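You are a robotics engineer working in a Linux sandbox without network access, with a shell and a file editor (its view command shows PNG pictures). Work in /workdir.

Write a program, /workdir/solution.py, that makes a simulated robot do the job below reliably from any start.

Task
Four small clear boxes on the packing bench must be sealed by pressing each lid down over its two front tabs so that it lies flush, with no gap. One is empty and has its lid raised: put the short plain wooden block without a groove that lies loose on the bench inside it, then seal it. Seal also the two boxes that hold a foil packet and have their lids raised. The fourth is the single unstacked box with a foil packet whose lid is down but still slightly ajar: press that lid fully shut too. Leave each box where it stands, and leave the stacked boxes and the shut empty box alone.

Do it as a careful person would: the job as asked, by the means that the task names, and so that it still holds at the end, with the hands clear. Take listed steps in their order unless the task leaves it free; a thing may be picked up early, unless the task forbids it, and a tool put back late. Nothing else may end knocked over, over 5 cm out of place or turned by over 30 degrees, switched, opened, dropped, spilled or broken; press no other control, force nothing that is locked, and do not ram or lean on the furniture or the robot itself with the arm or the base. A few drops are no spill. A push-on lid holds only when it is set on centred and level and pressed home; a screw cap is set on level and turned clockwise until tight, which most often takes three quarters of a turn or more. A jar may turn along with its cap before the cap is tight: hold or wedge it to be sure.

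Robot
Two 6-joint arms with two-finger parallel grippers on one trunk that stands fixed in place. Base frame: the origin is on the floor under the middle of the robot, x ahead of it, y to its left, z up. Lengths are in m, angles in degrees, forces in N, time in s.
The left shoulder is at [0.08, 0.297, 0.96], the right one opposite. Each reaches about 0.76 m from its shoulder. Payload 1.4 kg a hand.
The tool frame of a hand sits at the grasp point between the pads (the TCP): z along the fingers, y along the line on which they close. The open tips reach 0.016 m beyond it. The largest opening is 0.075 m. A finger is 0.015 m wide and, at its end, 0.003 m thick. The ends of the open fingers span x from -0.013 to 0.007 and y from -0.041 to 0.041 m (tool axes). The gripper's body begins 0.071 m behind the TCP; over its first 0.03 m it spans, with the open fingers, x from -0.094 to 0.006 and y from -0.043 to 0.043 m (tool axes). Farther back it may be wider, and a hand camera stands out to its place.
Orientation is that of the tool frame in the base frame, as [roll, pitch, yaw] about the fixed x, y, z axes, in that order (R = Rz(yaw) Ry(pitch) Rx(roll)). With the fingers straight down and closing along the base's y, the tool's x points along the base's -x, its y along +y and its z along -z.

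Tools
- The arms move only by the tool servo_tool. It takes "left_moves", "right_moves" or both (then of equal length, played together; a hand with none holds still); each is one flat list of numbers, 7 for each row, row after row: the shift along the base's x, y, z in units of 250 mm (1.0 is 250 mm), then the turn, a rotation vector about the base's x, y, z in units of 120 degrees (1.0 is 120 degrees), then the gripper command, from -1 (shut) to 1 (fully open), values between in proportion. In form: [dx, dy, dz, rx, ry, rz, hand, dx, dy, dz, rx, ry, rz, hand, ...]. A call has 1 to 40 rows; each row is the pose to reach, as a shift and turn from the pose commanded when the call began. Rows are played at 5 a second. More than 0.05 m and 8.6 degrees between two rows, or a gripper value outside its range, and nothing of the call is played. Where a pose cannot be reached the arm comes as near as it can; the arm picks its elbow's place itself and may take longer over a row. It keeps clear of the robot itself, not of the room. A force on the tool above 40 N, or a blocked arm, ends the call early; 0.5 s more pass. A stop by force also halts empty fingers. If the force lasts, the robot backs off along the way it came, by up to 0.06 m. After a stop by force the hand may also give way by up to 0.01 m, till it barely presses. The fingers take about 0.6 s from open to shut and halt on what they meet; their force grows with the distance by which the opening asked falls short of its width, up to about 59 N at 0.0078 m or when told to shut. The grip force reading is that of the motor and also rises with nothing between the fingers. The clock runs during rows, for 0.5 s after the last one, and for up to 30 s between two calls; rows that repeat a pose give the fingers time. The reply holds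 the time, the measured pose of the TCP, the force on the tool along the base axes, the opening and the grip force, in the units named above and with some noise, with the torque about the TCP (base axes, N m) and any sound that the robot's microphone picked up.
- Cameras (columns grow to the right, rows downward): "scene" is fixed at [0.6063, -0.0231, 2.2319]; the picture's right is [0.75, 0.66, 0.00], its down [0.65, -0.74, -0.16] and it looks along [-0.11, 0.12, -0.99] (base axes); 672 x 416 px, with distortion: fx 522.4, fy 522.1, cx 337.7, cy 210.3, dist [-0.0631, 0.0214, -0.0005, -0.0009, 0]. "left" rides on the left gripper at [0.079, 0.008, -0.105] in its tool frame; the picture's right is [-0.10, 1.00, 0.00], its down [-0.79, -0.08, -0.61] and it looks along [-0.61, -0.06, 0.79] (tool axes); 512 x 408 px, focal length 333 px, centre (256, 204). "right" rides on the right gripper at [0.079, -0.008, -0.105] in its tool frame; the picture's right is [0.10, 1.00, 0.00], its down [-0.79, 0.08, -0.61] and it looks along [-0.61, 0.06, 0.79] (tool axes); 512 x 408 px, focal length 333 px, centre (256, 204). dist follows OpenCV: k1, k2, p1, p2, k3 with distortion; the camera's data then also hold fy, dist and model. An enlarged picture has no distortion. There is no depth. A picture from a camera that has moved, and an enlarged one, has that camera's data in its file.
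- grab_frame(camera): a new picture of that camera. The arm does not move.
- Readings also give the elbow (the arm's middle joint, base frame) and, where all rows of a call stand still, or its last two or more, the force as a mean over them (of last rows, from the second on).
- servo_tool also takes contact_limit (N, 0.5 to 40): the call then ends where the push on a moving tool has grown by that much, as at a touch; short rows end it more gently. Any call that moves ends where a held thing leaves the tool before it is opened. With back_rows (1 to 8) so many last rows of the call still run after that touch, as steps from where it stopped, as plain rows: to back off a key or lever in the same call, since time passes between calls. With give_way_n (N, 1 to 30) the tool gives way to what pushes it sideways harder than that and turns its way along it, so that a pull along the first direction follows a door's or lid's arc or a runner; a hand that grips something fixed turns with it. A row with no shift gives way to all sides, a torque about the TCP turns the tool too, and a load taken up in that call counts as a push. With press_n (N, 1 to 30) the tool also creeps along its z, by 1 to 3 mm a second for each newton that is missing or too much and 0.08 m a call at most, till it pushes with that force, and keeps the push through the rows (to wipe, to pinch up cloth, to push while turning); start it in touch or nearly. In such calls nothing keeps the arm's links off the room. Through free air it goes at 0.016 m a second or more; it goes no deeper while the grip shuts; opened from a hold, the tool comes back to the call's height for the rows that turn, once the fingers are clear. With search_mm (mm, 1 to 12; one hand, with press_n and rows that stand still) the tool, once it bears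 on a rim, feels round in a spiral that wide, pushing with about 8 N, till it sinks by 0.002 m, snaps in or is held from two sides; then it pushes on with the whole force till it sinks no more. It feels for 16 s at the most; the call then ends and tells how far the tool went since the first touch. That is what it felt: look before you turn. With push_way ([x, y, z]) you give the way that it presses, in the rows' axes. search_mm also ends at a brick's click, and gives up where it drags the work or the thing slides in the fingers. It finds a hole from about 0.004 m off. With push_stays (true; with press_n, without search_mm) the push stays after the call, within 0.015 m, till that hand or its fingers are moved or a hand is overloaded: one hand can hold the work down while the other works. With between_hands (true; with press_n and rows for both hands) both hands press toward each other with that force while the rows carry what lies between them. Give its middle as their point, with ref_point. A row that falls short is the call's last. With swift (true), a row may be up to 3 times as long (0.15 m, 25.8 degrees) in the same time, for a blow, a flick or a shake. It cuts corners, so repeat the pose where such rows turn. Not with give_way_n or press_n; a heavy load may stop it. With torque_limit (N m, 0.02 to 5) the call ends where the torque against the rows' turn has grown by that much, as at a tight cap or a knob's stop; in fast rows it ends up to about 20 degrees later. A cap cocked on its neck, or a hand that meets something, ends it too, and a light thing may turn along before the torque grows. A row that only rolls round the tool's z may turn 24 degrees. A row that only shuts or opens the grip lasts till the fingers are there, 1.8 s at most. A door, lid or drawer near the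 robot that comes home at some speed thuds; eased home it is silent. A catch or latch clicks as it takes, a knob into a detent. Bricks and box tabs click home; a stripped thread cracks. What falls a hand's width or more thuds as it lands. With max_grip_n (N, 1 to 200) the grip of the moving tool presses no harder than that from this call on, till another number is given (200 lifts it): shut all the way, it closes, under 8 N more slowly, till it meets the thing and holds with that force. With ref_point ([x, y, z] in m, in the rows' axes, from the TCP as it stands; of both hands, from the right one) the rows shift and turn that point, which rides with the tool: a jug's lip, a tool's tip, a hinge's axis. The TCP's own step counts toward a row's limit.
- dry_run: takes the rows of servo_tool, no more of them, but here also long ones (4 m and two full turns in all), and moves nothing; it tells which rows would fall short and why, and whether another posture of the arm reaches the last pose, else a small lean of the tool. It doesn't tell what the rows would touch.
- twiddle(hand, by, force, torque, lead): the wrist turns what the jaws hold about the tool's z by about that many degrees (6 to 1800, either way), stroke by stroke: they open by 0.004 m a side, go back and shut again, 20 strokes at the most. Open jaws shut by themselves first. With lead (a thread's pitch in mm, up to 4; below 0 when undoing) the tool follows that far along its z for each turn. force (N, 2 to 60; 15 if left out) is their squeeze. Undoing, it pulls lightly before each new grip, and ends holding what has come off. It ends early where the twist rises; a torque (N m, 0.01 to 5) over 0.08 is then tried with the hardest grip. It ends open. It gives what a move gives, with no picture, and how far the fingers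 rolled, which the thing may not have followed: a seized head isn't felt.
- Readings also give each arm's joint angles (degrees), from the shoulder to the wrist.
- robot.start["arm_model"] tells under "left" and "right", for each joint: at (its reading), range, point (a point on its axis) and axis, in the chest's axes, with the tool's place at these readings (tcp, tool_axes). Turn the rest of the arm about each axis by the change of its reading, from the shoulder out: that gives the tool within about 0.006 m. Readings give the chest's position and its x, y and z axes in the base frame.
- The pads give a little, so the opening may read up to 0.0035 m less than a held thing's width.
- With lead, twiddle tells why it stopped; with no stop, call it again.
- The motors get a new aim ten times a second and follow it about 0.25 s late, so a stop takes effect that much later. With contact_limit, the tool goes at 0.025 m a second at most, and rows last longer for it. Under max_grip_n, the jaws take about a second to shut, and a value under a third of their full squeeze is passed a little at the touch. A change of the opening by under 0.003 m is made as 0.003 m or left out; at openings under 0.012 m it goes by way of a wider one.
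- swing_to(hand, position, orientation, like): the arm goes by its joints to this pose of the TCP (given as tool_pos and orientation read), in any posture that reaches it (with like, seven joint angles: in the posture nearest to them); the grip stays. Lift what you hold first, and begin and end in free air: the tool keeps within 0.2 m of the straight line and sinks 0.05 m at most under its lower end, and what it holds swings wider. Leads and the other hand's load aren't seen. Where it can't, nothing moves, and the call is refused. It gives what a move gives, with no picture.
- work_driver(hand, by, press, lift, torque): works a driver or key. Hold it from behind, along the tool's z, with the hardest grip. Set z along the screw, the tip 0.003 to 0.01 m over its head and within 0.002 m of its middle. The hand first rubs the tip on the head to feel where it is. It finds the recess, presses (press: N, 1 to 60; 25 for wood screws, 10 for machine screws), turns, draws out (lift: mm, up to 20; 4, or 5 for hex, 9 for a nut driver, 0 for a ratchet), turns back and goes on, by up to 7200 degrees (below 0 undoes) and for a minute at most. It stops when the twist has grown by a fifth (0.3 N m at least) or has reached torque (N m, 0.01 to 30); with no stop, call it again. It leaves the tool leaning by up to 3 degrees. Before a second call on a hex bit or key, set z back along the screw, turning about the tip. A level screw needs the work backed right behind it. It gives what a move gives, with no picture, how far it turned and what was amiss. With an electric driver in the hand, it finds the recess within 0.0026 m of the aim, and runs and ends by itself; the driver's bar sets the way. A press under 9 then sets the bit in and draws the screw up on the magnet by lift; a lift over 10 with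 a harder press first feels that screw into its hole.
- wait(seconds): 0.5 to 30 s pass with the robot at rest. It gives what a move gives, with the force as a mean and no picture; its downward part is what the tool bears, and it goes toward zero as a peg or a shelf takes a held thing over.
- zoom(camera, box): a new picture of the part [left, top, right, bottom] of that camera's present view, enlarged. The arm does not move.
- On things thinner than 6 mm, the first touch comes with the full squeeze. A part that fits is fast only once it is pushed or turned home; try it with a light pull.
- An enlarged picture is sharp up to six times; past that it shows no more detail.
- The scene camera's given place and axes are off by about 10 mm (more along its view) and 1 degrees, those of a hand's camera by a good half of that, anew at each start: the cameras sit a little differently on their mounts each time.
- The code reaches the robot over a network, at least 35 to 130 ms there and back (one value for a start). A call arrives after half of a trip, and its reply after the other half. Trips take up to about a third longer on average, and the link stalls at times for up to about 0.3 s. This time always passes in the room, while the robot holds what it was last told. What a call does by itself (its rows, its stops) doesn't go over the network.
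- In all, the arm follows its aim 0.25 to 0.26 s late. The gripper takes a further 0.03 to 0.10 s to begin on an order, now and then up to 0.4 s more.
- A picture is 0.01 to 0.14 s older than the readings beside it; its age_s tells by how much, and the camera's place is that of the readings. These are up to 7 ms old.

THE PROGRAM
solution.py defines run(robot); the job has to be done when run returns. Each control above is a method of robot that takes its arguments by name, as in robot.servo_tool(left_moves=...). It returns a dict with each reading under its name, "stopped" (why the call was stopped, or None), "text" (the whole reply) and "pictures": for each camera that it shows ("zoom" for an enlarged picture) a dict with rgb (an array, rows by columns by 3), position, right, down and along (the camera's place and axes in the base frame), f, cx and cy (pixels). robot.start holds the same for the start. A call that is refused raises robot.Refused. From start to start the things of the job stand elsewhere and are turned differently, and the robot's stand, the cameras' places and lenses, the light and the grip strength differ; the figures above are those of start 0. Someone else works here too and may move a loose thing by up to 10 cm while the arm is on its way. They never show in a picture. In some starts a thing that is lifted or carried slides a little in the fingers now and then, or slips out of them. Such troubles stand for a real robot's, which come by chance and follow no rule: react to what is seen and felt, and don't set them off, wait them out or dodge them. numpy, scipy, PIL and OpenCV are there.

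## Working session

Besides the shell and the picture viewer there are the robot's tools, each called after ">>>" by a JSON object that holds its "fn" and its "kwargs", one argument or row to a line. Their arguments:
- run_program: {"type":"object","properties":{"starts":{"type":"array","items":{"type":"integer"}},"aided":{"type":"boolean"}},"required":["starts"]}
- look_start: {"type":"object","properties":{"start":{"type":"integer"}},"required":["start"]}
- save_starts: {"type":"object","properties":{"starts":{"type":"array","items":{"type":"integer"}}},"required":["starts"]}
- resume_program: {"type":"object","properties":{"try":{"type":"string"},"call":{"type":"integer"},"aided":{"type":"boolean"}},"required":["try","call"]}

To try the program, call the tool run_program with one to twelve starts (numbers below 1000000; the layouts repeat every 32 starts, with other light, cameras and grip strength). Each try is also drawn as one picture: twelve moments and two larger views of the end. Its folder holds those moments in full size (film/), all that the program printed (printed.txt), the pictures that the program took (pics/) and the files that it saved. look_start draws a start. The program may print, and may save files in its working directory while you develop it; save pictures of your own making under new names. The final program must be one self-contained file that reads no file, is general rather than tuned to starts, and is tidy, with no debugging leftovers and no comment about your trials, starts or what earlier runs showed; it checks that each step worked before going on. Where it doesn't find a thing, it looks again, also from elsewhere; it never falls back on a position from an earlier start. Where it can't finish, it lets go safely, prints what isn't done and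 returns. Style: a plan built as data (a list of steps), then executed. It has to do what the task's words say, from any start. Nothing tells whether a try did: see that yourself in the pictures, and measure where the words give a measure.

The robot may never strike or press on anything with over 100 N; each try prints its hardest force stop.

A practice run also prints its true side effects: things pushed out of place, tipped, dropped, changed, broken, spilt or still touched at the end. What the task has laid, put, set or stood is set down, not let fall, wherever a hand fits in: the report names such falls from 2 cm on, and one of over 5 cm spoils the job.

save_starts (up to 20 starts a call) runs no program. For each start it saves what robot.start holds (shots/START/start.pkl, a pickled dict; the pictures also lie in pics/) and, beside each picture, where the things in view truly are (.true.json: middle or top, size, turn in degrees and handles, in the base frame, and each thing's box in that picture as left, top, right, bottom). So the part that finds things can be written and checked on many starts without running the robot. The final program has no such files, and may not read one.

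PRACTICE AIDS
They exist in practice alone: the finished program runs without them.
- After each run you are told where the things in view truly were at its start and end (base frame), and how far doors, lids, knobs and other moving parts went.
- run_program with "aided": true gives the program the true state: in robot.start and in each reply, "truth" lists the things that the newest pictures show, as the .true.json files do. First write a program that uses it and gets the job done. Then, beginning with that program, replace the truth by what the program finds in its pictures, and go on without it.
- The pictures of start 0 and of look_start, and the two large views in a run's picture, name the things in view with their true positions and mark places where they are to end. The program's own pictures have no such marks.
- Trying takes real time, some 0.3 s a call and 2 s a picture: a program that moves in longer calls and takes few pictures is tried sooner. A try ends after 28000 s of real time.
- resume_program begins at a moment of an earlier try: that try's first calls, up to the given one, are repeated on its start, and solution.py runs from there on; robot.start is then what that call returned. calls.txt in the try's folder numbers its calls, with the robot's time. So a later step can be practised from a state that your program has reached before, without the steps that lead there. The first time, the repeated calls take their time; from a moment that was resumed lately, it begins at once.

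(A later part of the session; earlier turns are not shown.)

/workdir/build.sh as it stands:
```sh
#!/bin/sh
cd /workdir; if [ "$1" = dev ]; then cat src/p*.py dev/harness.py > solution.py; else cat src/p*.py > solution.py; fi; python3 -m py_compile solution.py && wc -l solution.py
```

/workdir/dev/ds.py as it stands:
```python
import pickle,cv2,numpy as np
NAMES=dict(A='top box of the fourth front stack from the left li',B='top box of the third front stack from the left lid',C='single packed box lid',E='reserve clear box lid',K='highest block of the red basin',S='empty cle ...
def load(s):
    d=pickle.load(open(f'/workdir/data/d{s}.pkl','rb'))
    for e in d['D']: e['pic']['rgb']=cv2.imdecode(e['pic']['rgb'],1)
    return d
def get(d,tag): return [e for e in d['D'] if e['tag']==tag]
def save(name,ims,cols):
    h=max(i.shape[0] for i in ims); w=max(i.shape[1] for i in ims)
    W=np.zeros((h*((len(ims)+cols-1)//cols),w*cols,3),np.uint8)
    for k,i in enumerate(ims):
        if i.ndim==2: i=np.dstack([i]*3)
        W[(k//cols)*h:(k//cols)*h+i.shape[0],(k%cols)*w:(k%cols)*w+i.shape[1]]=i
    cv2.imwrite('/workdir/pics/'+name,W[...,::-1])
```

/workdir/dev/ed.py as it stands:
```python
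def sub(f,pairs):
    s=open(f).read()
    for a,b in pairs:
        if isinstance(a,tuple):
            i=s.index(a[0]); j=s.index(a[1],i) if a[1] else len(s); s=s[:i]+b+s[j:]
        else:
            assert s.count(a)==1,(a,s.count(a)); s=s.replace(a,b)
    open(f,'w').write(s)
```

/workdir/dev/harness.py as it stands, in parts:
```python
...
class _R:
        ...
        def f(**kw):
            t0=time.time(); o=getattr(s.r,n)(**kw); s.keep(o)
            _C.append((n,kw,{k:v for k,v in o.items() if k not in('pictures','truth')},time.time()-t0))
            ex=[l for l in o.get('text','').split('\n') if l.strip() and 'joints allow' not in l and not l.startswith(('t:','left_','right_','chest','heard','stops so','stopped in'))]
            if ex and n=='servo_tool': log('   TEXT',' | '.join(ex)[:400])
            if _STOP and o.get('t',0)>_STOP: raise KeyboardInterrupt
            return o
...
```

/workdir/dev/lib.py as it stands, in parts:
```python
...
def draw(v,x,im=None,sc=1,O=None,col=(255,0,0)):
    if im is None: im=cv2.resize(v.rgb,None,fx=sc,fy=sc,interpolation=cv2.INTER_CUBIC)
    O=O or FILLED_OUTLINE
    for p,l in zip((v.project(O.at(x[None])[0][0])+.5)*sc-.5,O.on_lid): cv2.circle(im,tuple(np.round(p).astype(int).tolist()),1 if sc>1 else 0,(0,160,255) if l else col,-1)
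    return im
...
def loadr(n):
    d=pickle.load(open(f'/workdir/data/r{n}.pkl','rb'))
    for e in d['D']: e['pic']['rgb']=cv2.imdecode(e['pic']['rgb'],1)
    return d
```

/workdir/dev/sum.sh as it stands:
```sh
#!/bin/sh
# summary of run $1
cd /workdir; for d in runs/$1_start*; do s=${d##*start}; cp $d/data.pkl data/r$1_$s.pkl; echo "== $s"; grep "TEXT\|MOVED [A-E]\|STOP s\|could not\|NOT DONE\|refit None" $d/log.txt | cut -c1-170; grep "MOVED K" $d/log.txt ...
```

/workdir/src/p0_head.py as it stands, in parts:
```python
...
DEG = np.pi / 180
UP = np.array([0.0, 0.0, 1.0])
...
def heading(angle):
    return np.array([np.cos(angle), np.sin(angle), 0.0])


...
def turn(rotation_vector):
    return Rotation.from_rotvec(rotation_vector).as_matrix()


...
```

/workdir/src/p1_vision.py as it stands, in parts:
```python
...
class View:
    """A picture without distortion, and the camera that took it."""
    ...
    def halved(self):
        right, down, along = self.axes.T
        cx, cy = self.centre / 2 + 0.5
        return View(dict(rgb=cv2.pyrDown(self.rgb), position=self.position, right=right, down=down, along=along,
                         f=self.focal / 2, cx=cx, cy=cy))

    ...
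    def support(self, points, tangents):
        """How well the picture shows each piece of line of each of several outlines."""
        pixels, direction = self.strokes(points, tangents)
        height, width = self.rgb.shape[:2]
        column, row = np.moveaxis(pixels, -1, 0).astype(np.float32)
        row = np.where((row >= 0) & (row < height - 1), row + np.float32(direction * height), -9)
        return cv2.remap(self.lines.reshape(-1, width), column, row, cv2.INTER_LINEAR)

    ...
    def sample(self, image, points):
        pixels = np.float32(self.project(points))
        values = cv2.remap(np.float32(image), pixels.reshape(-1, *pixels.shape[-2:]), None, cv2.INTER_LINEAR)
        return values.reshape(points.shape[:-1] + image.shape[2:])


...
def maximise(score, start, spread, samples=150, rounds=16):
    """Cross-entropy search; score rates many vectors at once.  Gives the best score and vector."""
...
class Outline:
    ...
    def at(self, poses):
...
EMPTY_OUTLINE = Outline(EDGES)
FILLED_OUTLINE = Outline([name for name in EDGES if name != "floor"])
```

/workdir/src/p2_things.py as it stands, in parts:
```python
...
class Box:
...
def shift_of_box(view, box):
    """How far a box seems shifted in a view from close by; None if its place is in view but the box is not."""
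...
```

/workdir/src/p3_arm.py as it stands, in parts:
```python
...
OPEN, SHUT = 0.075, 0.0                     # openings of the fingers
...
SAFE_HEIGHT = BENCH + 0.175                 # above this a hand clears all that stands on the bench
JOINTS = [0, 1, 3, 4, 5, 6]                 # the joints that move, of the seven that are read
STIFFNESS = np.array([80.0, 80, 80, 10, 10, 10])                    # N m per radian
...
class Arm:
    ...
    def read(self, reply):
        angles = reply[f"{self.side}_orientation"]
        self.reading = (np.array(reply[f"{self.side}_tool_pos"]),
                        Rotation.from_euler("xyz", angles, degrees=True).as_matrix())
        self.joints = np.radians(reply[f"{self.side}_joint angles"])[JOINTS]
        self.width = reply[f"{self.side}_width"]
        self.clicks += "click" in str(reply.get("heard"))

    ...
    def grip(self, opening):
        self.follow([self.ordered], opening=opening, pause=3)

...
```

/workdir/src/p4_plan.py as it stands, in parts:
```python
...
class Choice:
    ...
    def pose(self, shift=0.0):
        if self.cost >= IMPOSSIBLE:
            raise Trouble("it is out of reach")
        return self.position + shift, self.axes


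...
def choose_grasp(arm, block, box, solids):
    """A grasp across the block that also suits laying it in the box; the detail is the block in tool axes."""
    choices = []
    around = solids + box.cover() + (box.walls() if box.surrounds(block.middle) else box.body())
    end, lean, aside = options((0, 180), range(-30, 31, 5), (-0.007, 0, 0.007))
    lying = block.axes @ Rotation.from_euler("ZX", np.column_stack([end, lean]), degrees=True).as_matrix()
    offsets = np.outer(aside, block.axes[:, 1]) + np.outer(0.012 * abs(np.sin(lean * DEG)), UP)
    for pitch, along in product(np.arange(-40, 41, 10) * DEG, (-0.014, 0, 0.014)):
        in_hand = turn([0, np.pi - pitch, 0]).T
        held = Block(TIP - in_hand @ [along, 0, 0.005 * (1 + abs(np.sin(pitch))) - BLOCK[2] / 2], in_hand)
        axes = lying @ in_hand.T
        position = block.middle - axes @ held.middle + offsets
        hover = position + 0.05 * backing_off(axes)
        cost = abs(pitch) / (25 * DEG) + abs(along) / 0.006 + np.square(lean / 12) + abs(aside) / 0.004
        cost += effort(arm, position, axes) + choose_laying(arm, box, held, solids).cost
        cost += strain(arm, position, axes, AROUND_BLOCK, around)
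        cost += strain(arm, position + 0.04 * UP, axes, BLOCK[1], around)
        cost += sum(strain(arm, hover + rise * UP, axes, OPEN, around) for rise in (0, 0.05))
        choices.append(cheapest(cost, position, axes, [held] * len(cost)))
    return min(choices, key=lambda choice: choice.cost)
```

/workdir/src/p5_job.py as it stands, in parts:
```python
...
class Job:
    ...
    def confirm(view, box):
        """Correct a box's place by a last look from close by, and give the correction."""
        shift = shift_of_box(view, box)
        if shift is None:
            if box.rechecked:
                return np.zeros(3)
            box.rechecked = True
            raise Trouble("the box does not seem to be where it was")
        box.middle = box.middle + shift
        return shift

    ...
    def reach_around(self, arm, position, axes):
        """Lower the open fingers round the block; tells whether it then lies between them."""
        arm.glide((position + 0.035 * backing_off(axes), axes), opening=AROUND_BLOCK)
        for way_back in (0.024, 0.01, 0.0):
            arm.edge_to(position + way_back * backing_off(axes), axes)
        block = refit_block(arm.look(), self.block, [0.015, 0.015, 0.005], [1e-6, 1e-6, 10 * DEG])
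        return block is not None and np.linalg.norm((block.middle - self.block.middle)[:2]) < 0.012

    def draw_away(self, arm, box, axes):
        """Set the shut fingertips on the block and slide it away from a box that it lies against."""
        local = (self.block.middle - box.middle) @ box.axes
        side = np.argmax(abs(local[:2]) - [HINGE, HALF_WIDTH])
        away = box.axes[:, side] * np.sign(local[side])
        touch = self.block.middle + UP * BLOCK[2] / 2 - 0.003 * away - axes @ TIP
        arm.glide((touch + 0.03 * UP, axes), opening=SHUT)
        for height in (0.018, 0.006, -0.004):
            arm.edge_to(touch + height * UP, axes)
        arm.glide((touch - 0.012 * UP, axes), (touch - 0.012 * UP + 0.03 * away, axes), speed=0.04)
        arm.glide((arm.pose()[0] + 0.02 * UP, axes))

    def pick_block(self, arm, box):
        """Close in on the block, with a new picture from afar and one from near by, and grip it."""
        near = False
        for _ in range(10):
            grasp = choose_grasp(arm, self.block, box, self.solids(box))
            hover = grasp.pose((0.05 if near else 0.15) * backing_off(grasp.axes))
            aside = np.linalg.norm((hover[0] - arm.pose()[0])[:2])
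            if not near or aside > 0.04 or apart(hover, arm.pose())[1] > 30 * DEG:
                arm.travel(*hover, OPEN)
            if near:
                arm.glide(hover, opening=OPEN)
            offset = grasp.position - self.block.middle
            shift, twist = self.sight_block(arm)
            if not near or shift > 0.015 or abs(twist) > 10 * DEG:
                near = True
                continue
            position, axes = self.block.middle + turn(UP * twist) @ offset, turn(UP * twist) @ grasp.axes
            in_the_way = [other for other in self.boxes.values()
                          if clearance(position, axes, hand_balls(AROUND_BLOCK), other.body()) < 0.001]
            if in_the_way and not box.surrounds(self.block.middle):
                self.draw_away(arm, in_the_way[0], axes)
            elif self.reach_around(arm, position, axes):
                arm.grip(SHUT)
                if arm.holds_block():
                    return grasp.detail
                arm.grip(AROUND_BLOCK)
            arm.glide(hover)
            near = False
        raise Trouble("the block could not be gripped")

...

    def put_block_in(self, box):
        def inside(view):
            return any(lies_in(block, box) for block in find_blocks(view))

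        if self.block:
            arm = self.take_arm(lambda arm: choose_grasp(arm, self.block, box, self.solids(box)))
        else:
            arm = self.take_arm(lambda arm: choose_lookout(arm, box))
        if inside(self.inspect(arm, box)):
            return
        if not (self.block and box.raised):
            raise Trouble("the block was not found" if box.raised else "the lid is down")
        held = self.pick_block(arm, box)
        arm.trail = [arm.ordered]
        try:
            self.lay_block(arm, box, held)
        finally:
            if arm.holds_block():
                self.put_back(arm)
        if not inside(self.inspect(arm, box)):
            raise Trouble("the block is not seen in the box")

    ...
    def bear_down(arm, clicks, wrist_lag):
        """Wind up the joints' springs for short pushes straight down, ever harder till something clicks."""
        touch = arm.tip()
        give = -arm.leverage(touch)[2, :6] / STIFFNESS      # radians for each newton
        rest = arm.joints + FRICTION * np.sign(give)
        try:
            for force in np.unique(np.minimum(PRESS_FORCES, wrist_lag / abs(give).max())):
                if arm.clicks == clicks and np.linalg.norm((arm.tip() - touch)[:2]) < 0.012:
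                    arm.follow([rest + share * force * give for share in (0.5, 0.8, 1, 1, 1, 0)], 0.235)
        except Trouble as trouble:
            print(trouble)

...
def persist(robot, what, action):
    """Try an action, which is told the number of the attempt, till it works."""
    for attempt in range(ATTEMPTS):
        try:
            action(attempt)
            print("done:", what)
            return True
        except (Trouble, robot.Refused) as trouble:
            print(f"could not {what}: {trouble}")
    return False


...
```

>>> {"fn": "run_program", "kwargs": {
  "starts": [38,50,36,42],
  "aided": true
}}

```text
start 38: the program ran to its end; ended at 265 s after 159 calls; force stops 1, the hardest at 40 N; side effects: none; picture: runs/024_start38/film.png
truly, at the start (base frame, m): highest block of the red basin middle [0.231, -0.183, 0.771], turned 112.0 degrees; reserve clear box top [0.369, -0.195, 0.763], turned -93.0 degrees; reserve clear box lid middle [0.422, -0.198, 0.841], turned to 85.0 degrees (shut 0.0, open 175.0); top box of the fourth front stack from the left li middle [0.431, 0.242, 0.841], turned to 80.0 degrees (shut 0.0, open 175.0); top box of the third front stack from the left lid middle [0.399, 0.023, 0.841], turned to 80.0 degrees (shut 0.0, open 175.0); single packed box lid middle [0.793, 0.04, 0.801], turned to 3.8 degrees (shut 0.0, open 175.0); reserve clear box middle [0.367, -0.195, 0.773], turned -93.0 degrees; boxed foil packet middle [0.348, 0.026, 0.775], turned -93.0 degrees; top box of the third front stack from the left middle [0.348, 0.026, 0.773], turned -93.0 degrees; boxed foil packet middle [0.385, 0.244, 0.775], turned -93.0 degrees; top box of the fourth front stack from the left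 middle [0.38, 0.245, 0.773], turned -93.0 degrees; square foil scrap middle [0.469, -0.173, 0.763], its own corners [[0.482, -0.155, 0.76], [0.449, -0.163, 0.76], [0.455, -0.19, 0.764], [0.488, -0.183, 0.765]], 100% lying open; loose foil packet middle [0.499, -0.109, 0.771], turned -4.0 degrees; half-round grooved block middle [0.577, -0.277, 0.9], turned 154.0 degrees; grooved block middle [0.591, -0.249, 0.869], turned -5.0 degrees; half-round grooved block middle [0.572, -0.307, 0.882], turned 143.0 degrees
truly, at the end (base frame, m): highest block of the red basin middle [0.371, -0.197, 0.776], turned 84.0 degrees; reserve clear box top [0.369, -0.195, 0.763], turned -93.0 degrees; reserve clear box lid middle [0.367, -0.195, 0.794], turned to -0.0 degrees (shut 0.0, open 175.0); top box of the fourth front stack from the left li middle [0.38, 0.245, 0.794], turned to -0.0 degrees (shut 0.0, open 175.0); top box of the third front stack from the left lid middle [0.349, 0.026, 0.794], turned to -0.0 degrees (shut 0.0, open 175.0); single packed box lid middle [0.799, 0.041, 0.797], turned to -0.0 degrees (shut 0.0, open 175.0)
truly, parts that move: reserve clear box lid turns from 0 (shut) to 175 (open) degrees: 85 at the start, -0 to 85 on the way, -0 at the end; top box of the fourth front stack from the left li turns from 0 (shut) to 175 (open) degrees: 80 at the start, -0 to 80 on the way, -0 at the end; top box of the third front stack from the left lid turns from 0 (shut) to 175 (open) degrees: 80 at the start, -0 to 80 on the way, -0 at the end; single packed box lid turns from 0 (shut) to 175 (open) degrees: 3.8 at the start, -0 to 3.8 on the way, -0 at the end; empty clear box lid turns from 0 (shut) to 175 (open) degrees: 0 at the start, 0 to 0 on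 the way, 0 at the end; stacked clear box lid turns from 0 (shut) to 175 (open) degrees: -0 at the start, -0 to -0 on the way, -0 at the end; stacked clear box lid turns from 0 (shut) to 175 (open) degrees: -0 at the start, -0 to -0 on the way, -0 at the end; stacked clear box lid turns from 0 (shut) to 175 (open) degrees: -0 at the start, -0 to -0 on the way, -0 at the end
FAULT drop.85
could not put the block into the empty box: the block is not in the fingers
the right arm did not finish its move (stopped in row 4 (right hand): the force on the tool passed its limit at 40 N (the readings are from after the stop); the commanded pose is now the measured one)
END {'E': (-0.0, 0), 'B': (-0.0, 0), 'A': (-0.0, 1), 'C': (-0.0, 6)}
real 348 cpu 49

start 50: the program ran to its end; ended at 270 s after 149 calls; force stops 0; side effects: none; picture: runs/024_start50/film.png
truly, at the start (base frame, m): highest block of the red basin middle [0.53, -0.17, 0.771], turned 130.0 degrees; reserve clear box top [0.659, -0.141, 0.763], turned -52.0 degrees; reserve clear box lid middle [0.701, -0.108, 0.841], turned to 85.0 degrees (shut 0.0, open 175.0); top box of the fourth front stack from the left li middle [0.416, 0.228, 0.841], turned to 80.0 degrees (shut 0.0, open 175.0); top box of the third front stack from the left lid middle [0.537, 0.043, 0.841], turned to 80.0 degrees (shut 0.0, open 175.0); single packed box lid middle [0.822, 0.316, 0.801], turned to 3.8 degrees (shut 0.0, open 175.0); boxed foil packet middle [0.38, 0.199, 0.775], turned -52.0 degrees; top box of the fourth front stack from the left middle [0.376, 0.196, 0.773], turned -52.0 degrees; long foil scrap middle [0.389, 0.315, 0.761], its own corners [[0.362, 0.327, 0.76], [0.399, 0.287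, 0.76], [0.416, 0.302, 0.76], [0.379, 0.343, 0.76]], 100% lying open; boxed foil packet middle [0.497, 0.011, 0.775], turned -52.0 degrees; top box of the third front stack from the left middle [0.497, 0.011, 0.773], turned -52.0 degrees; empty clear box lid middle [0.482, 0.368, 0.794], turned to 0.0 degrees (shut 0.0, open 175.0); used foil sheet middle [0.308, 0.445, 0.777], its own corners [[0.233, 0.45, 0.771], [0.321, 0.366, 0.763], [0.375, 0.436, 0.785], [0.302, 0.527, 0.79]], 100% lying open; empty clear box middle [0.482, 0.369, 0.774], turned -143.0 degrees; teal flowered mat middle [0.572, 0.265, 0.762], its own corners [[0.453, 0.268, 0.762], [0.533, 0.154, 0.762], [0.689, 0.263, 0.762], [0.609, 0.377, 0.762]], 100% lying open; used foil sheet middle [0.434, 0.489, 0.821], its own corners [[0.402, 0.451, 0.824], [0.468, 0.477, 0.828], [0.472, 0.534, 0.83], [0.39, 0.495, 0.822]], 100% lying open
truly, at the end (base frame, m): highest block of the red basin middle [0.66, -0.143, 0.776], turned -50.0 degrees; reserve clear box top [0.659, -0.141, 0.763], turned -52.0 degrees; reserve clear box lid middle [0.658, -0.142, 0.794], turned to -0.0 degrees (shut 0.0, open 175.0); top box of the fourth front stack from the left li middle [0.377, 0.196, 0.794], turned to -0.0 degrees (shut 0.0, open 175.0); top box of the third front stack from the left lid middle [0.498, 0.011, 0.794], turned to -0.0 degrees (shut 0.0, open 175.0); single packed box lid middle [0.823, 0.322, 0.797], turned to -0.0 degrees (shut 0.0, open 175.0); used foil sheet middle [0.105, 0.711, 0.788], its own corners [[0.015, 0.711, 0.816], [0.132, 0.642, 0.77], [0.191, 0.714, 0.766], [0.079, 0.776, 0.775]], 89% lying open; used foil sheet middle [0.243, 0.609, 0.799], its own corners [[0.227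, 0.557, 0.799], [0.298, 0.6, 0.805], [0.271, 0.668, 0.788], [0.163, 0.611, 0.796]], 96% lying open; used foil sheet middle [0.154, 0.696, 0.782], its own corners [[0.162, 0.753, 0.77], [0.096, 0.693, 0.795], [0.143, 0.637, 0.781], [0.212, 0.698, 0.767]], 100% lying open; used foil sheet middle [0.221, 0.659, 0.786], its own corners [[0.212, 0.603, 0.81], [0.283, 0.649, 0.797], [0.248, 0.741, 0.784], [0.133, 0.667, 0.787]], 92% lying open; used foil sheet middle [0.234, 0.495, 0.761], its own corners [[0.277, 0.584, 0.776], [0.146, 0.456, 0.737], [0.191, 0.407, 0.747], [0.322, 0.535, 0.788]], 100% lying open; used foil sheet middle [0.197, 0.761, 0.789], its own corners [[0.116, 0.744, 0.788], [0.277, 0.749, 0.778], [0.278, 0.777, 0.787], [0.116, 0.773, 0.78]], 91% lying open; used foil sheet middle [0.33, 0.506, 0.799], its own corners [[0.254, 0.471, 0.771], [0.387, 0.43, 0.803], [0.443, 0.526, 0.807], [0.24, 0.601, 0.814]], 90% lying open; used foil sheet middle [0.154, 0.77, 0.772], its own corners [[0.041, 0.784, 0.793], [0.179, 0.658, 0.77], [0.268, 0.756, 0.769], [0.126, 0.883, 0.762]], 100% lying open; used foil sheet middle [0.243, 0.734, 0.772], its own corners [[0.225, 0.79, 0.781], [0.197, 0.699, 0.771], [0.262, 0.679, 0.761], [0.29, 0.768, 0.784]], 100% lying open; used foil sheet middle [0.308, 0.445, 0.777], its own corners [[0.233, 0.45, 0.771], [0.321, 0.366, 0.763], [0.375, 0.436, 0.785], [0.302, 0.527, 0.79]], 100% lying open
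truly, parts that move: reserve clear box lid turns from 0 (shut) to 175 (open) degrees: 85 at the start, -0 to 85 on the way, -0 at the end; top box of the fourth front stack from the left li turns from 0 (shut) to 175 (open) degrees: 80 at the start, -0 to 80 on the way, -0 at the end; top box of the third front stack from the left lid turns from 0 (shut) to 175 (open) degrees: 80 at the start, -0 to 80 on the way, -0 at the end; single packed box lid turns from 0 (shut) to 175 (open) degrees: 3.8 at the start, -0 to 3.8 on the way, -0 at the end; empty clear box lid turns from 0 (shut) to 175 (open) degrees: 0 at the start, 0 to 0 on the way, 0 at the end; stacked clear box lid turns from 0 (shut) to 175 (open) degrees: -0 at the start, -0 to -0 on the way, -0 at the end; stacked clear box lid turns from 0 (shut) to 175 (open) degrees: -0 at the start, -0 to -0 on the way, -0 at the end; stacked clear box lid turns from 0 (shut) to 175 (open) degrees: -0 at the start, -0 to -0 on the way, -0 at the end
FAULT drop.8
could not put the block into the empty box: the block is not in the fingers
END {'E': (-0.0, 0), 'B': (-0.0, 1), 'A': (-0.0, 1), 'C': (-0.0, 7)}
real 311 cpu 42

start 36: the program ran to its end; ended at 286 s after 163 calls; force stops 0; side effects: none; picture: runs/024_start36/film.png
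truly, at the start (base frame, m): highest block of the red basin middle [0.433, -0.137, 0.771], turned -166.0 degrees; reserve clear box top [0.596, -0.099, 0.763], turned -52.0 degrees; reserve clear box lid middle [0.639, -0.066, 0.841], turned to 85.0 degrees (shut 0.0, open 175.0); top box of the fourth front stack from the left li middle [0.354, 0.27, 0.841], turned to 80.0 degrees (shut 0.0, open 175.0); top box of the third front stack from the left lid middle [0.475, 0.085, 0.841], turned to 80.0 degrees (shut 0.0, open 175.0); single packed box lid middle [0.759, 0.358, 0.801], turned to 3.8 degrees (shut 0.0, open 175.0); boxed foil packet middle [0.318, 0.242, 0.775], turned -52.0 degrees; top box of the fourth front stack from the left middle [0.314, 0.238, 0.773], turned -52.0 degrees; boxed foil packet middle [0.434, 0.053, 0.775], turned -52.0 degrees; top box of the third front stack from the left middle [0.435, 0.053, 0.773], turned -52.0 degrees; long foil scrap middle [0.327, 0.357, 0.761], its own corners [[0.3, 0.37, 0.76], [0.337, 0.329, 0.76], [0.354, 0.345, 0.76], [0.317, 0.385, 0.76]], 100% lying open; empty clear box lid middle [0.42, 0.411, 0.794], turned to 0.0 degrees (shut 0.0, open 175.0); teal flowered mat middle [0.51, 0.308, 0.762], its own corners [[0.39, 0.31, 0.762], [0.47, 0.197, 0.762], [0.626, 0.306, 0.762], [0.547, 0.419, 0.762]], 100% lying open; empty clear box middle [0.419, 0.411, 0.774], turned -143.0 degrees; blue flowered mat middle [0.602, 0.189, 0.762], its own corners [[0.483, 0.196, 0.762], [0.567, 0.078, 0.762], [0.718, 0.183, 0.762], [0.635, 0.301, 0.762]], 100% lying open; used foil sheet middle [0.246, 0.488, 0.777], its own corners [[0.171, 0.493, 0.771], [0.259, 0.409, 0.763], [0.313, 0.479, 0.785], [0.24, 0.569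, 0.79]], 100% lying open
truly, at the end (base frame, m): highest block of the red basin middle [0.596, -0.1, 0.776], turned 129.0 degrees; reserve clear box top [0.595, -0.099, 0.763], turned -52.0 degrees; reserve clear box lid middle [0.594, -0.1, 0.794], turned to -0.0 degrees (shut 0.0, open 175.0); top box of the fourth front stack from the left li middle [0.314, 0.239, 0.794], turned to -0.0 degrees (shut 0.0, open 175.0); top box of the third front stack from the left lid middle [0.435, 0.054, 0.794], turned to -0.0 degrees (shut 0.0, open 175.0); single packed box lid middle [0.765, 0.369, 0.797], turned to -0.0 degrees (shut 0.0, open 175.0); used foil sheet middle [0.181, 0.652, 0.799], its own corners [[0.165, 0.6, 0.799], [0.236, 0.642, 0.805], [0.209, 0.71, 0.788], [0.101, 0.653, 0.796]], 96% lying open; used foil sheet middle [0.172, 0.538, 0.761], its own corners [[0.215, 0.627, 0.776], [0.084, 0.499, 0.737], [0.129, 0.449, 0.747], [0.26, 0.578, 0.788]], 100% lying open; used foil sheet middle [0.268, 0.549, 0.799], its own corners [[0.192, 0.514, 0.771], [0.325, 0.472, 0.803], [0.381, 0.568, 0.807], [0.178, 0.644, 0.814]], 90% lying open; used foil sheet middle [0.159, 0.702, 0.786], its own corners [[0.15, 0.646, 0.81], [0.221, 0.691, 0.797], [0.186, 0.784, 0.784], [0.071, 0.71, 0.787]], 92% lying open; used foil sheet middle [0.246, 0.488, 0.777], its own corners [[0.171, 0.493, 0.771], [0.259, 0.409, 0.763], [0.313, 0.479, 0.785], [0.24, 0.569, 0.79]], 100% lying open; used foil sheet middle [0.3, 0.588, 0.813], its own corners [[0.205, 0.592, 0.805], [0.376, 0.535, 0.812], [0.406, 0.589, 0.816], [0.21, 0.653, 0.811]], 99% lying open; used foil sheet middle [0.092, 0.738, 0.782], its own corners [[0.1, 0.796, 0.77], [0.034, 0.736, 0.795], [0.081, 0.68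, 0.781], [0.15, 0.741, 0.767]], 100% lying open; used foil sheet middle [0.043, 0.753, 0.788], its own corners [[-0.047, 0.754, 0.816], [0.07, 0.685, 0.77], [0.129, 0.756, 0.766], [0.017, 0.819, 0.775]], 89% lying open; long dark foil sheet across the heap's middle middle [0.323, 0.629, 0.819], its own corners [[0.204, 0.65, 0.816], [0.398, 0.548, 0.812], [0.452, 0.611, 0.816], [0.231, 0.711, 0.832]], 92% lying open; used foil sheet middle [0.372, 0.532, 0.821], its own corners [[0.34, 0.494, 0.824], [0.406, 0.52, 0.828], [0.41, 0.576, 0.83], [0.328, 0.538, 0.822]], 100% lying open
truly, parts that move: reserve clear box lid turns from 0 (shut) to 175 (open) degrees: 85 at the start, -0 to 85 on the way, -0 at the end; top box of the fourth front stack from the left li turns from 0 (shut) to 175 (open) degrees: 80 at the start, -0 to 80 on the way, -0 at the end; top box of the third front stack from the left lid turns from 0 (shut) to 175 (open) degrees: 80 at the start, -0 to 80 on the way, -0 at the end; single packed box lid turns from 0 (shut) to 175 (open) degrees: 3.8 at the start, -0 to 3.8 on the way, -0 at the end; empty clear box lid turns from 0 (shut) to 175 (open) degrees: 0 at the start, 0 to 0 on the way, 0 at the end; stacked clear box lid turns from 0 (shut) to 175 (open) degrees: -0 at the start, -0 to -0 on the way, -0 at the end; stacked clear box lid turns from 0 (shut) to 175 (open) degrees: -0 at the start, -0 to -0 on the way, -0 at the end; stacked clear box lid turns from 0 (shut) to 175 (open) degrees: -0 at the start, -0 to -0 on the way, -0 at the end
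FAULT drop.88
could not put the block into the empty box: the block is not in the fingers
could not lower the lid of the empty box: the box does not seem to be where it was
END {'E': (-0.0, 1), 'B': (-0.0, 0), 'A': (-0.0, 0), 'C': (-0.0, 14)}
real 334 cpu 50

start 42: the program ran to its end; ended at 277 s after 162 calls; force stops 0; side effects: none; picture: runs/024_start42/film.png
truly, at the start (base frame, m): highest block of the red basin middle [0.474, -0.178, 0.771], turned -79.0 degrees; reserve clear box top [0.617, -0.094, 0.763], turned -49.0 degrees; reserve clear box lid middle [0.657, -0.058, 0.841], turned to 85.0 degrees (shut 0.0, open 175.0); top box of the fourth front stack from the left li middle [0.359, 0.265, 0.841], turned to 80.0 degrees (shut 0.0, open 175.0); top box of the third front stack from the left lid middle [0.487, 0.085, 0.841], turned to 80.0 degrees (shut 0.0, open 175.0); single packed box lid middle [0.76, 0.37, 0.801], turned to 3.8 degrees (shut 0.0, open 175.0); boxed foil packet middle [0.324, 0.235, 0.775], turned -49.0 degrees; top box of the fourth front stack from the left middle [0.32, 0.231, 0.773], turned -49.0 degrees; boxed foil packet middle [0.448, 0.051, 0.775], turned -49.0 degrees; long foil scrap middle [0.328, 0.351, 0.761], its own corners [[0.3, 0.362, 0.76], [0.339, 0.323, 0.76], [0.355, 0.339, 0.76], [0.316, 0.378, 0.76]], 100% lying open; top box of the third front stack from the left middle [0.449, 0.052, 0.773], turned -49.0 degrees; empty clear box lid middle [0.418, 0.408, 0.794], turned to 0.0 degrees (shut 0.0, open 175.0); teal flowered mat middle [0.512, 0.309, 0.762], its own corners [[0.393, 0.307, 0.762], [0.478, 0.197, 0.762], [0.629, 0.312, 0.762], [0.545, 0.422, 0.762]], 100%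 lying open; empty clear box middle [0.418, 0.409, 0.774], turned -140.0 degrees; used foil sheet middle [0.241, 0.478, 0.777], its own corners [[0.166, 0.48, 0.771], [0.258, 0.399, 0.763], [0.309, 0.472, 0.785], [0.232, 0.559, 0.79]], 100% lying open; blue flowered mat middle [0.61, 0.195, 0.762], its own corners [[0.491, 0.197, 0.762], [0.579, 0.082, 0.762], [0.726, 0.193, 0.762], [0.638, 0.308, 0.762]], 100% lying open
truly, at the end (base frame, m): highest block of the red basin middle [0.619, -0.09, 0.776], turned -48.0 degrees; reserve clear box top [0.617, -0.094, 0.763], turned -49.0 degrees; reserve clear box lid middle [0.616, -0.094, 0.794], turned to -0.0 degrees (shut 0.0, open 175.0); top box of the fourth front stack from the left li middle [0.32, 0.232, 0.794], turned to -0.0 degrees (shut 0.0, open 175.0); top box of the third front stack from the left lid middle [0.449, 0.052, 0.794], turned to -0.0 degrees (shut 0.0, open 175.0); single packed box lid middle [0.762, 0.377, 0.797], turned to -0.0 degrees (shut 0.0, open 175.0); used foil sheet middle [0.169, 0.639, 0.799], its own corners [[0.156, 0.586, 0.799], [0.225, 0.632, 0.805], [0.195, 0.698, 0.788], [0.089, 0.637, 0.796]], 96% lying open; used foil sheet middle [0.166, 0.525, 0.761], its own corners [[0.204, 0.615, 0.776], [0.079, 0.482, 0.737], [0.126, 0.434, 0.747], [0.251, 0.568, 0.788]], 100% lying open; used foil sheet middle [0.145, 0.688, 0.786], its own corners [[0.138, 0.632, 0.81], [0.208, 0.68, 0.797], [0.169, 0.771, 0.784], [0.057, 0.692, 0.787]], 92% lying open; used foil sheet middle [0.26, 0.54, 0.799], its own corners [[0.186, 0.501, 0.771], [0.321, 0.466, 0.803], [0.373, 0.564, 0.807], [0.167, 0.63, 0.814]], 90% lying open; used foil sheet middle [0.077, 0.721, 0.782], its own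 corners [[0.082, 0.779, 0.77], [0.019, 0.717, 0.795], [0.069, 0.663, 0.781], [0.135, 0.726, 0.767]], 100% lying open; used foil sheet middle [0.028, 0.734, 0.788], its own corners [[-0.063, 0.731, 0.816], [0.057, 0.667, 0.77], [0.113, 0.741, 0.766], [-0.001, 0.799, 0.775]], 89% lying open; used foil sheet middle [0.291, 0.58, 0.813], its own corners [[0.196, 0.58, 0.805], [0.369, 0.531, 0.812], [0.397, 0.585, 0.816], [0.198, 0.641, 0.811]], 99% lying open; used foil sheet middle [0.241, 0.478, 0.777], its own corners [[0.166, 0.48, 0.771], [0.258, 0.399, 0.763], [0.309, 0.472, 0.785], [0.232, 0.559, 0.79]], 100% lying open; long dark foil sheet across the heap's middle middle [0.312, 0.622, 0.819], its own corners [[0.192, 0.638, 0.816], [0.39, 0.544, 0.812], [0.442, 0.609, 0.816], [0.217, 0.7, 0.832]], 92% lying open; used foil sheet middle [0.117, 0.788, 0.789], its own corners [[0.036, 0.768, 0.788], [0.198, 0.78, 0.778], [0.197, 0.808, 0.787], [0.036, 0.797, 0.78]], 91% lying open
truly, parts that move: reserve clear box lid turns from 0 (shut) to 175 (open) degrees: 85 at the start, -0 to 85 on the way, -0 at the end; top box of the fourth front stack from the left li turns from 0 (shut) to 175 (open) degrees: 80 at the start, -0 to 80 on the way, -0 at the end; top box of the third front stack from the left lid turns from 0 (shut) to 175 (open) degrees: 80 at the start, -0 to 80 on the way, -0 at the end; single packed box lid turns from 0 (shut) to 175 (open) degrees: 3.8 at the start, -0 to 3.8 on the way, -0 at the end; empty clear box lid turns from 0 (shut) to 175 (open) degrees: 0 at the start, 0 to 0 on the way, 0 at the end; stacked clear box lid turns from 0 (shut) to 175 (open) degrees: -0 at the start, -0 to -0 on the way, -0 at the end; stacked clear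 box lid turns from 0 (shut) to 175 (open) degrees: -0 at the start, -0 to -0 on the way, -0 at the end; stacked clear box lid turns from 0 (shut) to 175 (open) degrees: -0 at the start, -0 to -0 on the way, -0 at the end
FAULT drop.87
could not put the block into the empty box: the block is not in the fingers
could not lower the lid of the empty box: the box does not seem to be where it was
END {'E': (-0.0, 0), 'B': (-0.0, 0), 'A': (-0.0, 0), 'C': (-0.0, 7)}
real 314 cpu 50
```

```bash
cd /workdir && sh dev/sum.sh 024 >/dev/null; for s in 38 36; do echo == $s; grep -v " box " runs/024_start$s/log.txt | cut -c1-150 | sed -n '/DROPPED/,/held/p' | grep -v "insp\|fit E"; done; for s in 50 42; do echo == $s;  sed -n '/DROPPED/,/held/p' runs/024_start$s/log.txt | grep MOVED; done; grep -h "shift" runs/02[234]*/log.txt | awk '{$1="";$2=""; printf "%s;",$0}'
cat > dev/t_sh.py <<'E'
exec(open('/workdir/dev/lib.py').read())
ims=[]
for n in ('024_36','024_42'):
    d=loadr(n)
    for e in [e for e in d['D'] if e['tag']=='closeE']:
        v=View(e['pic']); b=Box(**e['box'])
        if shift_of_box(v,b) is None: ims.append(draw(v,b.pose,O=EMPTY_OUTLINE)); break
cv2.imwrite('/tmp/fb.png',np.hstack(ims)[...,::-1])
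E
python dev/t_sh.py
```

```text
== 38
 45.5 DROPPED
 46.6 >> could not put the block into the empty box: the block is not in the fingers
 53.4 blocks [([3, -29, -2], -0.0, 0.3)]
 64.1 blocks [([3, -22, -1], 1.3, 1.0)]
 70.7 blocks [([6, -22, -3], -0.5, 0.5)]
 75.6 blocks [([2, -22, -1], -0.4, 0.6)]
 77.9   edge right [ 0.3   -0.214  0.815] off [2 3 2] [ 0.1 -0.   0.3] tilt 10 lag [ 0.1 -0.   0.4 -0.3  0.3  0.4] F [0.1, -1.7, 0.9]
 79.0   edge right [ 0.3   -0.214  0.803] off [2 3 1] [ 0.2 -0.2  0.1] tilt 10 lag [-0.1 -0.2  0.9 -0.4  0.4  0.3] F [0.4, 0.1, 2.5]
 80.2   edge right [ 0.3   -0.214  0.793] off [1 1 8] [ 0.2 -0.3 -0. ] tilt 10 lag [-0.1  1.2  1.6 -2.2  0.4  0.3] F [0.5, 2.1, 11.4]
 82.8    MOVED K [-3  1  0] z 0.772
 88.4 blocks [([6, -23, -3], -1.5, 0.5)]
 91.9 blocks [([2, -22, -2], -0.9, 0.7)]
 94.5   edge right [ 0.283 -0.219  0.805] off [1 0 1] [ 0.3 -0.1  0.1] tilt 10 lag [ 0.3  0.7  0.3 -0.4  0.5  0.4] F [-0.6, -0.7, 1.7]
 95.7   edge right [ 0.286 -0.215  0.792] off [-2 -2 -2] [-0.5  0.4  0.2] tilt 10 lag [ 0.2  0.4  0.1 -0.5  0.3  0.5] F [0.3, -2.3, 1.6]
 96.8   edge right [ 0.288 -0.212  0.782] off [-2 -2 -1] [-0.4  0.4 -0.4] tilt 10 lag [ 0.4  0.2  0.  -0.8  0.2  0.4] F [-2.4, -2.5, 1.5]
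 96.8 refit (array([-1,  0,  0]), np.float64(0.65))
 98.7    MOVED K [-7  0  2] z 0.774
 99.9    MOVED K [-2 -2 45] z 0.819
 99.9 refit (array([ 0,  3, -3]), np.float64(0.31))
 99.9 held [-3  0 13] change [-3  0  3] [  0.  -10.4   0. ] misfit 0.3 w 0.0212
== 36
 46.1 DROPPED
 47.6 >> could not put the block into the empty box: the block is not in the fingers
 55.6 blocks [([-2, -8, -1], -0.3, 0.3)]
 68.8 blocks [([1, -3, -3], -0.9, 0.8)]
 74.0 blocks [([0, -7, -3], -1.0, 0.7)]
 77.5 blocks [([-4, -5, -3], -0.6, 0.7)]
 79.5   edge right [ 0.512 -0.146  0.804] off [ 0 -1 -1] [ 0.2 -0.2  0.3] tilt 5 lag [ 0.2  0.7 -0.1  0.3 -0.   0.3] F [1.2, -0.5, 1.8]
 80.7   edge right [ 0.511 -0.142  0.79 ] off [-1  0  1] [ 0.1  0.1 -0.1] tilt 5 lag [ 0.3  0.9 -0.1  0.1  0.1  0.2] F [-3.2, -0.6, 1.4]
 81.8   edge right [ 0.51  -0.139  0.78 ] off [ 0  0 -1] [-0.1  0.2  0.1] tilt 5 lag [ 0.3  0.6  0.3 -0.4  0.1  0.3] F [0.0, -0.8, 1.9]
 81.8 refit (array([-1,  0, -2]), np.float64(0.71))
 83.7    MOVED K [-5 -3  1] z 0.773
 85.1    MOVED K [-3 -2 40] z 0.813
 85.1 refit (array([-1,  1, -3]), np.float64(0.32))
 85.1 held [-2  1 13] change [-2  1  3] [ 0.  -9.8  0. ] misfit 0.3 w 0.0212
== 50
 93.7    MOVED K [-6 -3  2] z 0.774
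 95.1    MOVED K [-6 -1 38] z 0.812
== 42
 84.4    MOVED K [-4 -4  2] z 0.774
 85.8    MOVED K [-4 -2 40] z 0.814
  [-2 1 0];  [9 2 0];  [7 1 0];  [ 4 -1 0];  [-3 2 0];  [ 2 -1 0];  [0 0 0];  [-1 -3 0];  [2 5 0];  [ 0 -3 0];  [6 7 0];  [ 1 -6 0];  [ 1 -2 0];  [ 0 -1 0];  [0 3 0];  [2 0 0];  [17 -5 0];  [12 2 0];  [10 1 0];  [-1 2 0];  [ 5 -1 0];  [0 1 0];  [-1 -1 0];  [3 7 0];  [5 3 0];  [4 0 0];  [10 0 0];  [-3 4 0];  [-2 1 0];  [-4 2 0];  [-14 2 0];  [-5 0 0];  [-5 -1 0];  [-4 4 0];  [-5 3 0];  None;  [ -3 -10 0];  [ 1 -3 0];  [-2 -2 0];  None;  [1 2 0];  [1 2 0];  None;  [0 2 0];  [1 2 0];  None;  [-1 1 0];  [-3 -1 0];  [1 0 0];  [-3 1 0];  [1 5 0];  [-5 1 0];  [1 2 0];  [-4 -1 0];  [10 -2 0];  None;  [4 1 0];  [ 1 -4 0];  [-2 2 0];  [ 2 -1 0];  [-2 -3 0];  [2 4 0];  [6 0 0];  [2 0 0];  [10 -2 0];  [ 5 -4 0];  [3 3 0];  [-1 1 0];  [12 0 0];  [ 3 -2 0];  [1 0 0];  [-1 6 0];  [ 3 -2 0];  [-2 2 0];  [ 0 -2 0];  [-4 -7 0];  [-2 3 0];  [ 8 -10 0];  [ 6 -8 0];  [ 2 -1 0];  [2 0 0];  [2 2 0];  [-1 -1 0];  [-4 -6 0];  [-4 0 0];  None;  [0 0 0];  [ 4 -4 0];  [ 3 -3 0];  [ 1 -1 0];  [1 1 0];  [1 1 0];  [-2 -2 0];  [0 2 0];  [2 0 0];  [0 0 0];  [ 3 -1 0];  [ 1 -3 0];  [-1 1 0];  [4 1 0];  [-1 0 0];  [-6 0 0];  None;  None;  [10 -3 0];  [ 5 -2 0];  [1 0 0];  [ 4 -2 0];  [1 1 0];  [-2 0 0];  [-2 1 0];  [0 0 0];  [4 1 0];  [-1 1 0];  [3 0 0];  [3 3 0];  [-2 -1 0];  [-4 -6 0];
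```

View /tmp/fb.png

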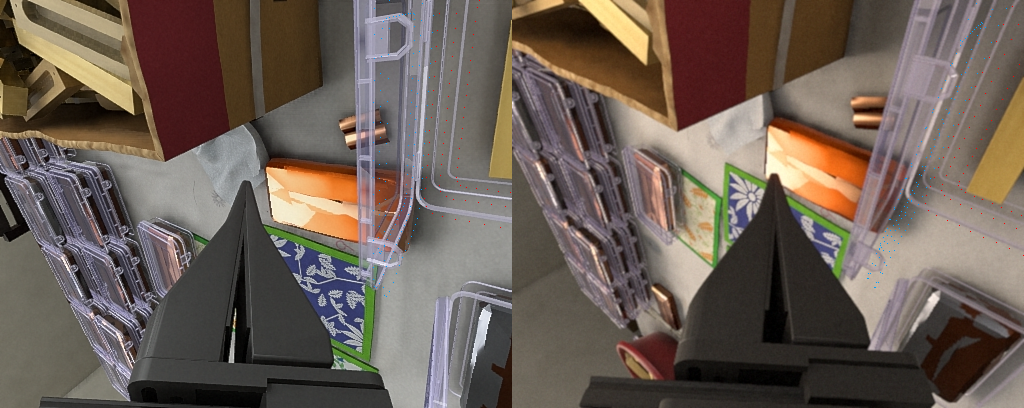

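```bash
cd /workdir && python - <<'E'
exec(open('dev/ed.py').read())
sub('src/p5_job.py',[(('    def draw_away','    def pick_block'),''),
(('            position, axes = self.block.middle + turn(UP * twist)','                arm.grip(SHUT)'),'''            twist = turn(UP * twist)
            if self.reach_around(arm, self.block.middle + twist @ offset, twist @ grasp.axes):
''')])
sub('src/p4_plan.py',[('range(-30, 31, 5), (-0.007, 0, 0.007))','range(-30, 31, 5), (-0.01, -0.006, 0, 0.006, 0.01))')])
E
cat > dev/t_sh.py <<'E'
exec(open('/workdir/dev/lib.py').read())
from multiprocessing import Pool
def sc(view,box):
    view = view.halved()
    outline = FILLED_OUTLINE if box.foil else EMPTY_OUTLINE
    _, green, blue = np.moveaxis(view.colour, -1, 0)
    unhidden = (green > -1.0) & (green - blue < 0.24)
    def match(poses):
        points, tangents = outline.at(poses)
        oddness = np.square((poses[:, :3] - box.middle) / [0.1, 0.1, 0.05]).sum(1)
        return view.support(points, tangents).mean(1) / (view.sample(unhidden, points).mean(1) + 0.05) - oddness
    return round(float(view.sample(unhidden, outline.at(box.pose[None])[0]).mean()),2),round(float(maximise(match, box.pose, [0.007, 0.007, 0.003, 0, 0, DEG, DEG * box.raised], 400, 12)[0]),3)
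def one(f):
    n=f.split('/r')[-1][:-4]; out=[]; rng=np.random.default_rng(1)
    if n in('022_55','022_43','023_38'): return out
    for e in loadr(n)['D']:
        if e['tag'].startswith('close'):
            v=View(e['pic']); b=Box(**e['box'])
            out.append((bool(b.raised),sc(v,b),[sc(v,replace(b,middle=b.middle+rng.uniform(.04,.1)*heading(rng.uniform(0,7)))) for _ in range(3)],n,e['tag'][5:]))
    return out
R=sum(Pool(2).map(one,sorted(glob.glob('/workdir/data/r02[234]_*.pkl'))),[])
for raised in (True,False):
    print(raised,sorted((r[1][::-1],r[3],r[4]) for r in R if r[0]==raised)[:10])
    print('  moved',np.percentile([s for r in R if r[0]==raised for v,s in r[2] if v>.42],[10,25,50,75,90]))
E
python dev/t_sh.py
```

```text
True [((0.12, 0.62), '024_42', 'E'), ((0.126, 0.63), '024_42', 'E'), ((0.14, 0.59), '024_36', 'E'), ((0.145, 0.69), '024_38', 'E'), ((0.181, 0.62), '022_78', 'E'), ((0.2, 0.4), '024_50', 'E'), ((0.203, 0.69), '022_78', 'B'), ((0.218, 0.73), '023_43', 'B'), ((0.221, 0.62), '023_50', 'E'), ((0.225, 0.47), '023_43', 'E')]
  moved [0.033 0.058 0.072 0.102 0.145]
False [((0.165, 0.67), '022_78', 'C'), ((0.198, 0.9), '023_48', 'C'), ((0.217, 0.81), '024_36', 'C'), ((0.234, 0.8), '022_36', 'C'), ((0.242, 0.85), '022_37', 'C'), ((0.245, 0.85), '024_38', 'B'), ((0.253, 0.75), '023_43', 'B'), ((0.257, 0.71), '024_42', 'C'), ((0.258, 0.88), '022_37', 'B'), ((0.259, 0.89), '023_48', 'A')]
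  moved [0.029 0.048 0.068 0.113 0.148]
```

```bash
cd /workdir && python - <<'E'
exec(open('dev/ed.py').read())
sub('src/p5_job.py',[('(0.5, 0.8, 1, 1, 1, 0)], 0.235)','(0.5, 0.8, 1, 1, 1, 0)], TOP_SPEED)'),
('except (Trouble, robot.Refused) as trouble:','except (Trouble, robot.Refused, ValueError, cv2.error) as trouble:'),
('''        """Correct a box's place by a last look from close by, and give the correction."""''','''        """Correct a box's place by a last look from close by, and give the correction.

        A close view can be too poor to show the box, so it calls for a new search only once.
        """'''),
('''    def put_block_in(self, box):
''','''    def put_block_in(self, box):
        """Pick up the block, lay it in the box and see that it lies there."""
''')])
sub('src/p3_arm.py',[('JOINTS = [0, 1, 3','TOP_SPEED = 0.235                           # m/s, just under what the rows of a move allow\nJOINTS = [0, 1, 3')])
E
./build.sh; awk 'length>120' solution.py; python - <<'E'
import ast,re,collections
src=open('/workdir/solution.py').read(); t=ast.parse(src)
words=collections.Counter(re.findall(r'[A-Za-z_]\w*',re.sub(r'""".*?"""|#[^\n]*','',src,flags=re.S)))
for n in ast.walk(t):
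    names=[n.name] if isinstance(n,(ast.FunctionDef,ast.ClassDef)) else [n.id] if isinstance(n,ast.Name) and isinstance(n.ctx,ast.Store) else [n.attr] if isinstance(n,ast.Attribute) and isinstance(n.ctx,ast.Store) else [a.asname or a.name for a in n.names] if isinstance(n,(ast.Import,ast.ImportFrom)) else []
    for k in names:
        if words[k]<2: print('unused',k)
for f in ast.walk(t):
    if isinstance(f,ast.FunctionDef):
        st={n.id for n in ast.walk(f) if isinstance(n,ast.Name) and isinstance(n.ctx,ast.Store)}|{a.arg for a in f.args.args}
        ld={n.id for n in ast.walk(f) if isinstance(n,ast.Name) and isinstance(n.ctx,ast.Load)}
        if st-ld-{'_'}: print(f.name,st-ld-{'_'})
print(len(src.splitlines()))
E
grep -n "open(\|pickle\|truth\|HARNESS\|FAULT" solution.py
```

```text
1385 solution.py
unused run
unused __str__
inspect {'self'}
1385
```

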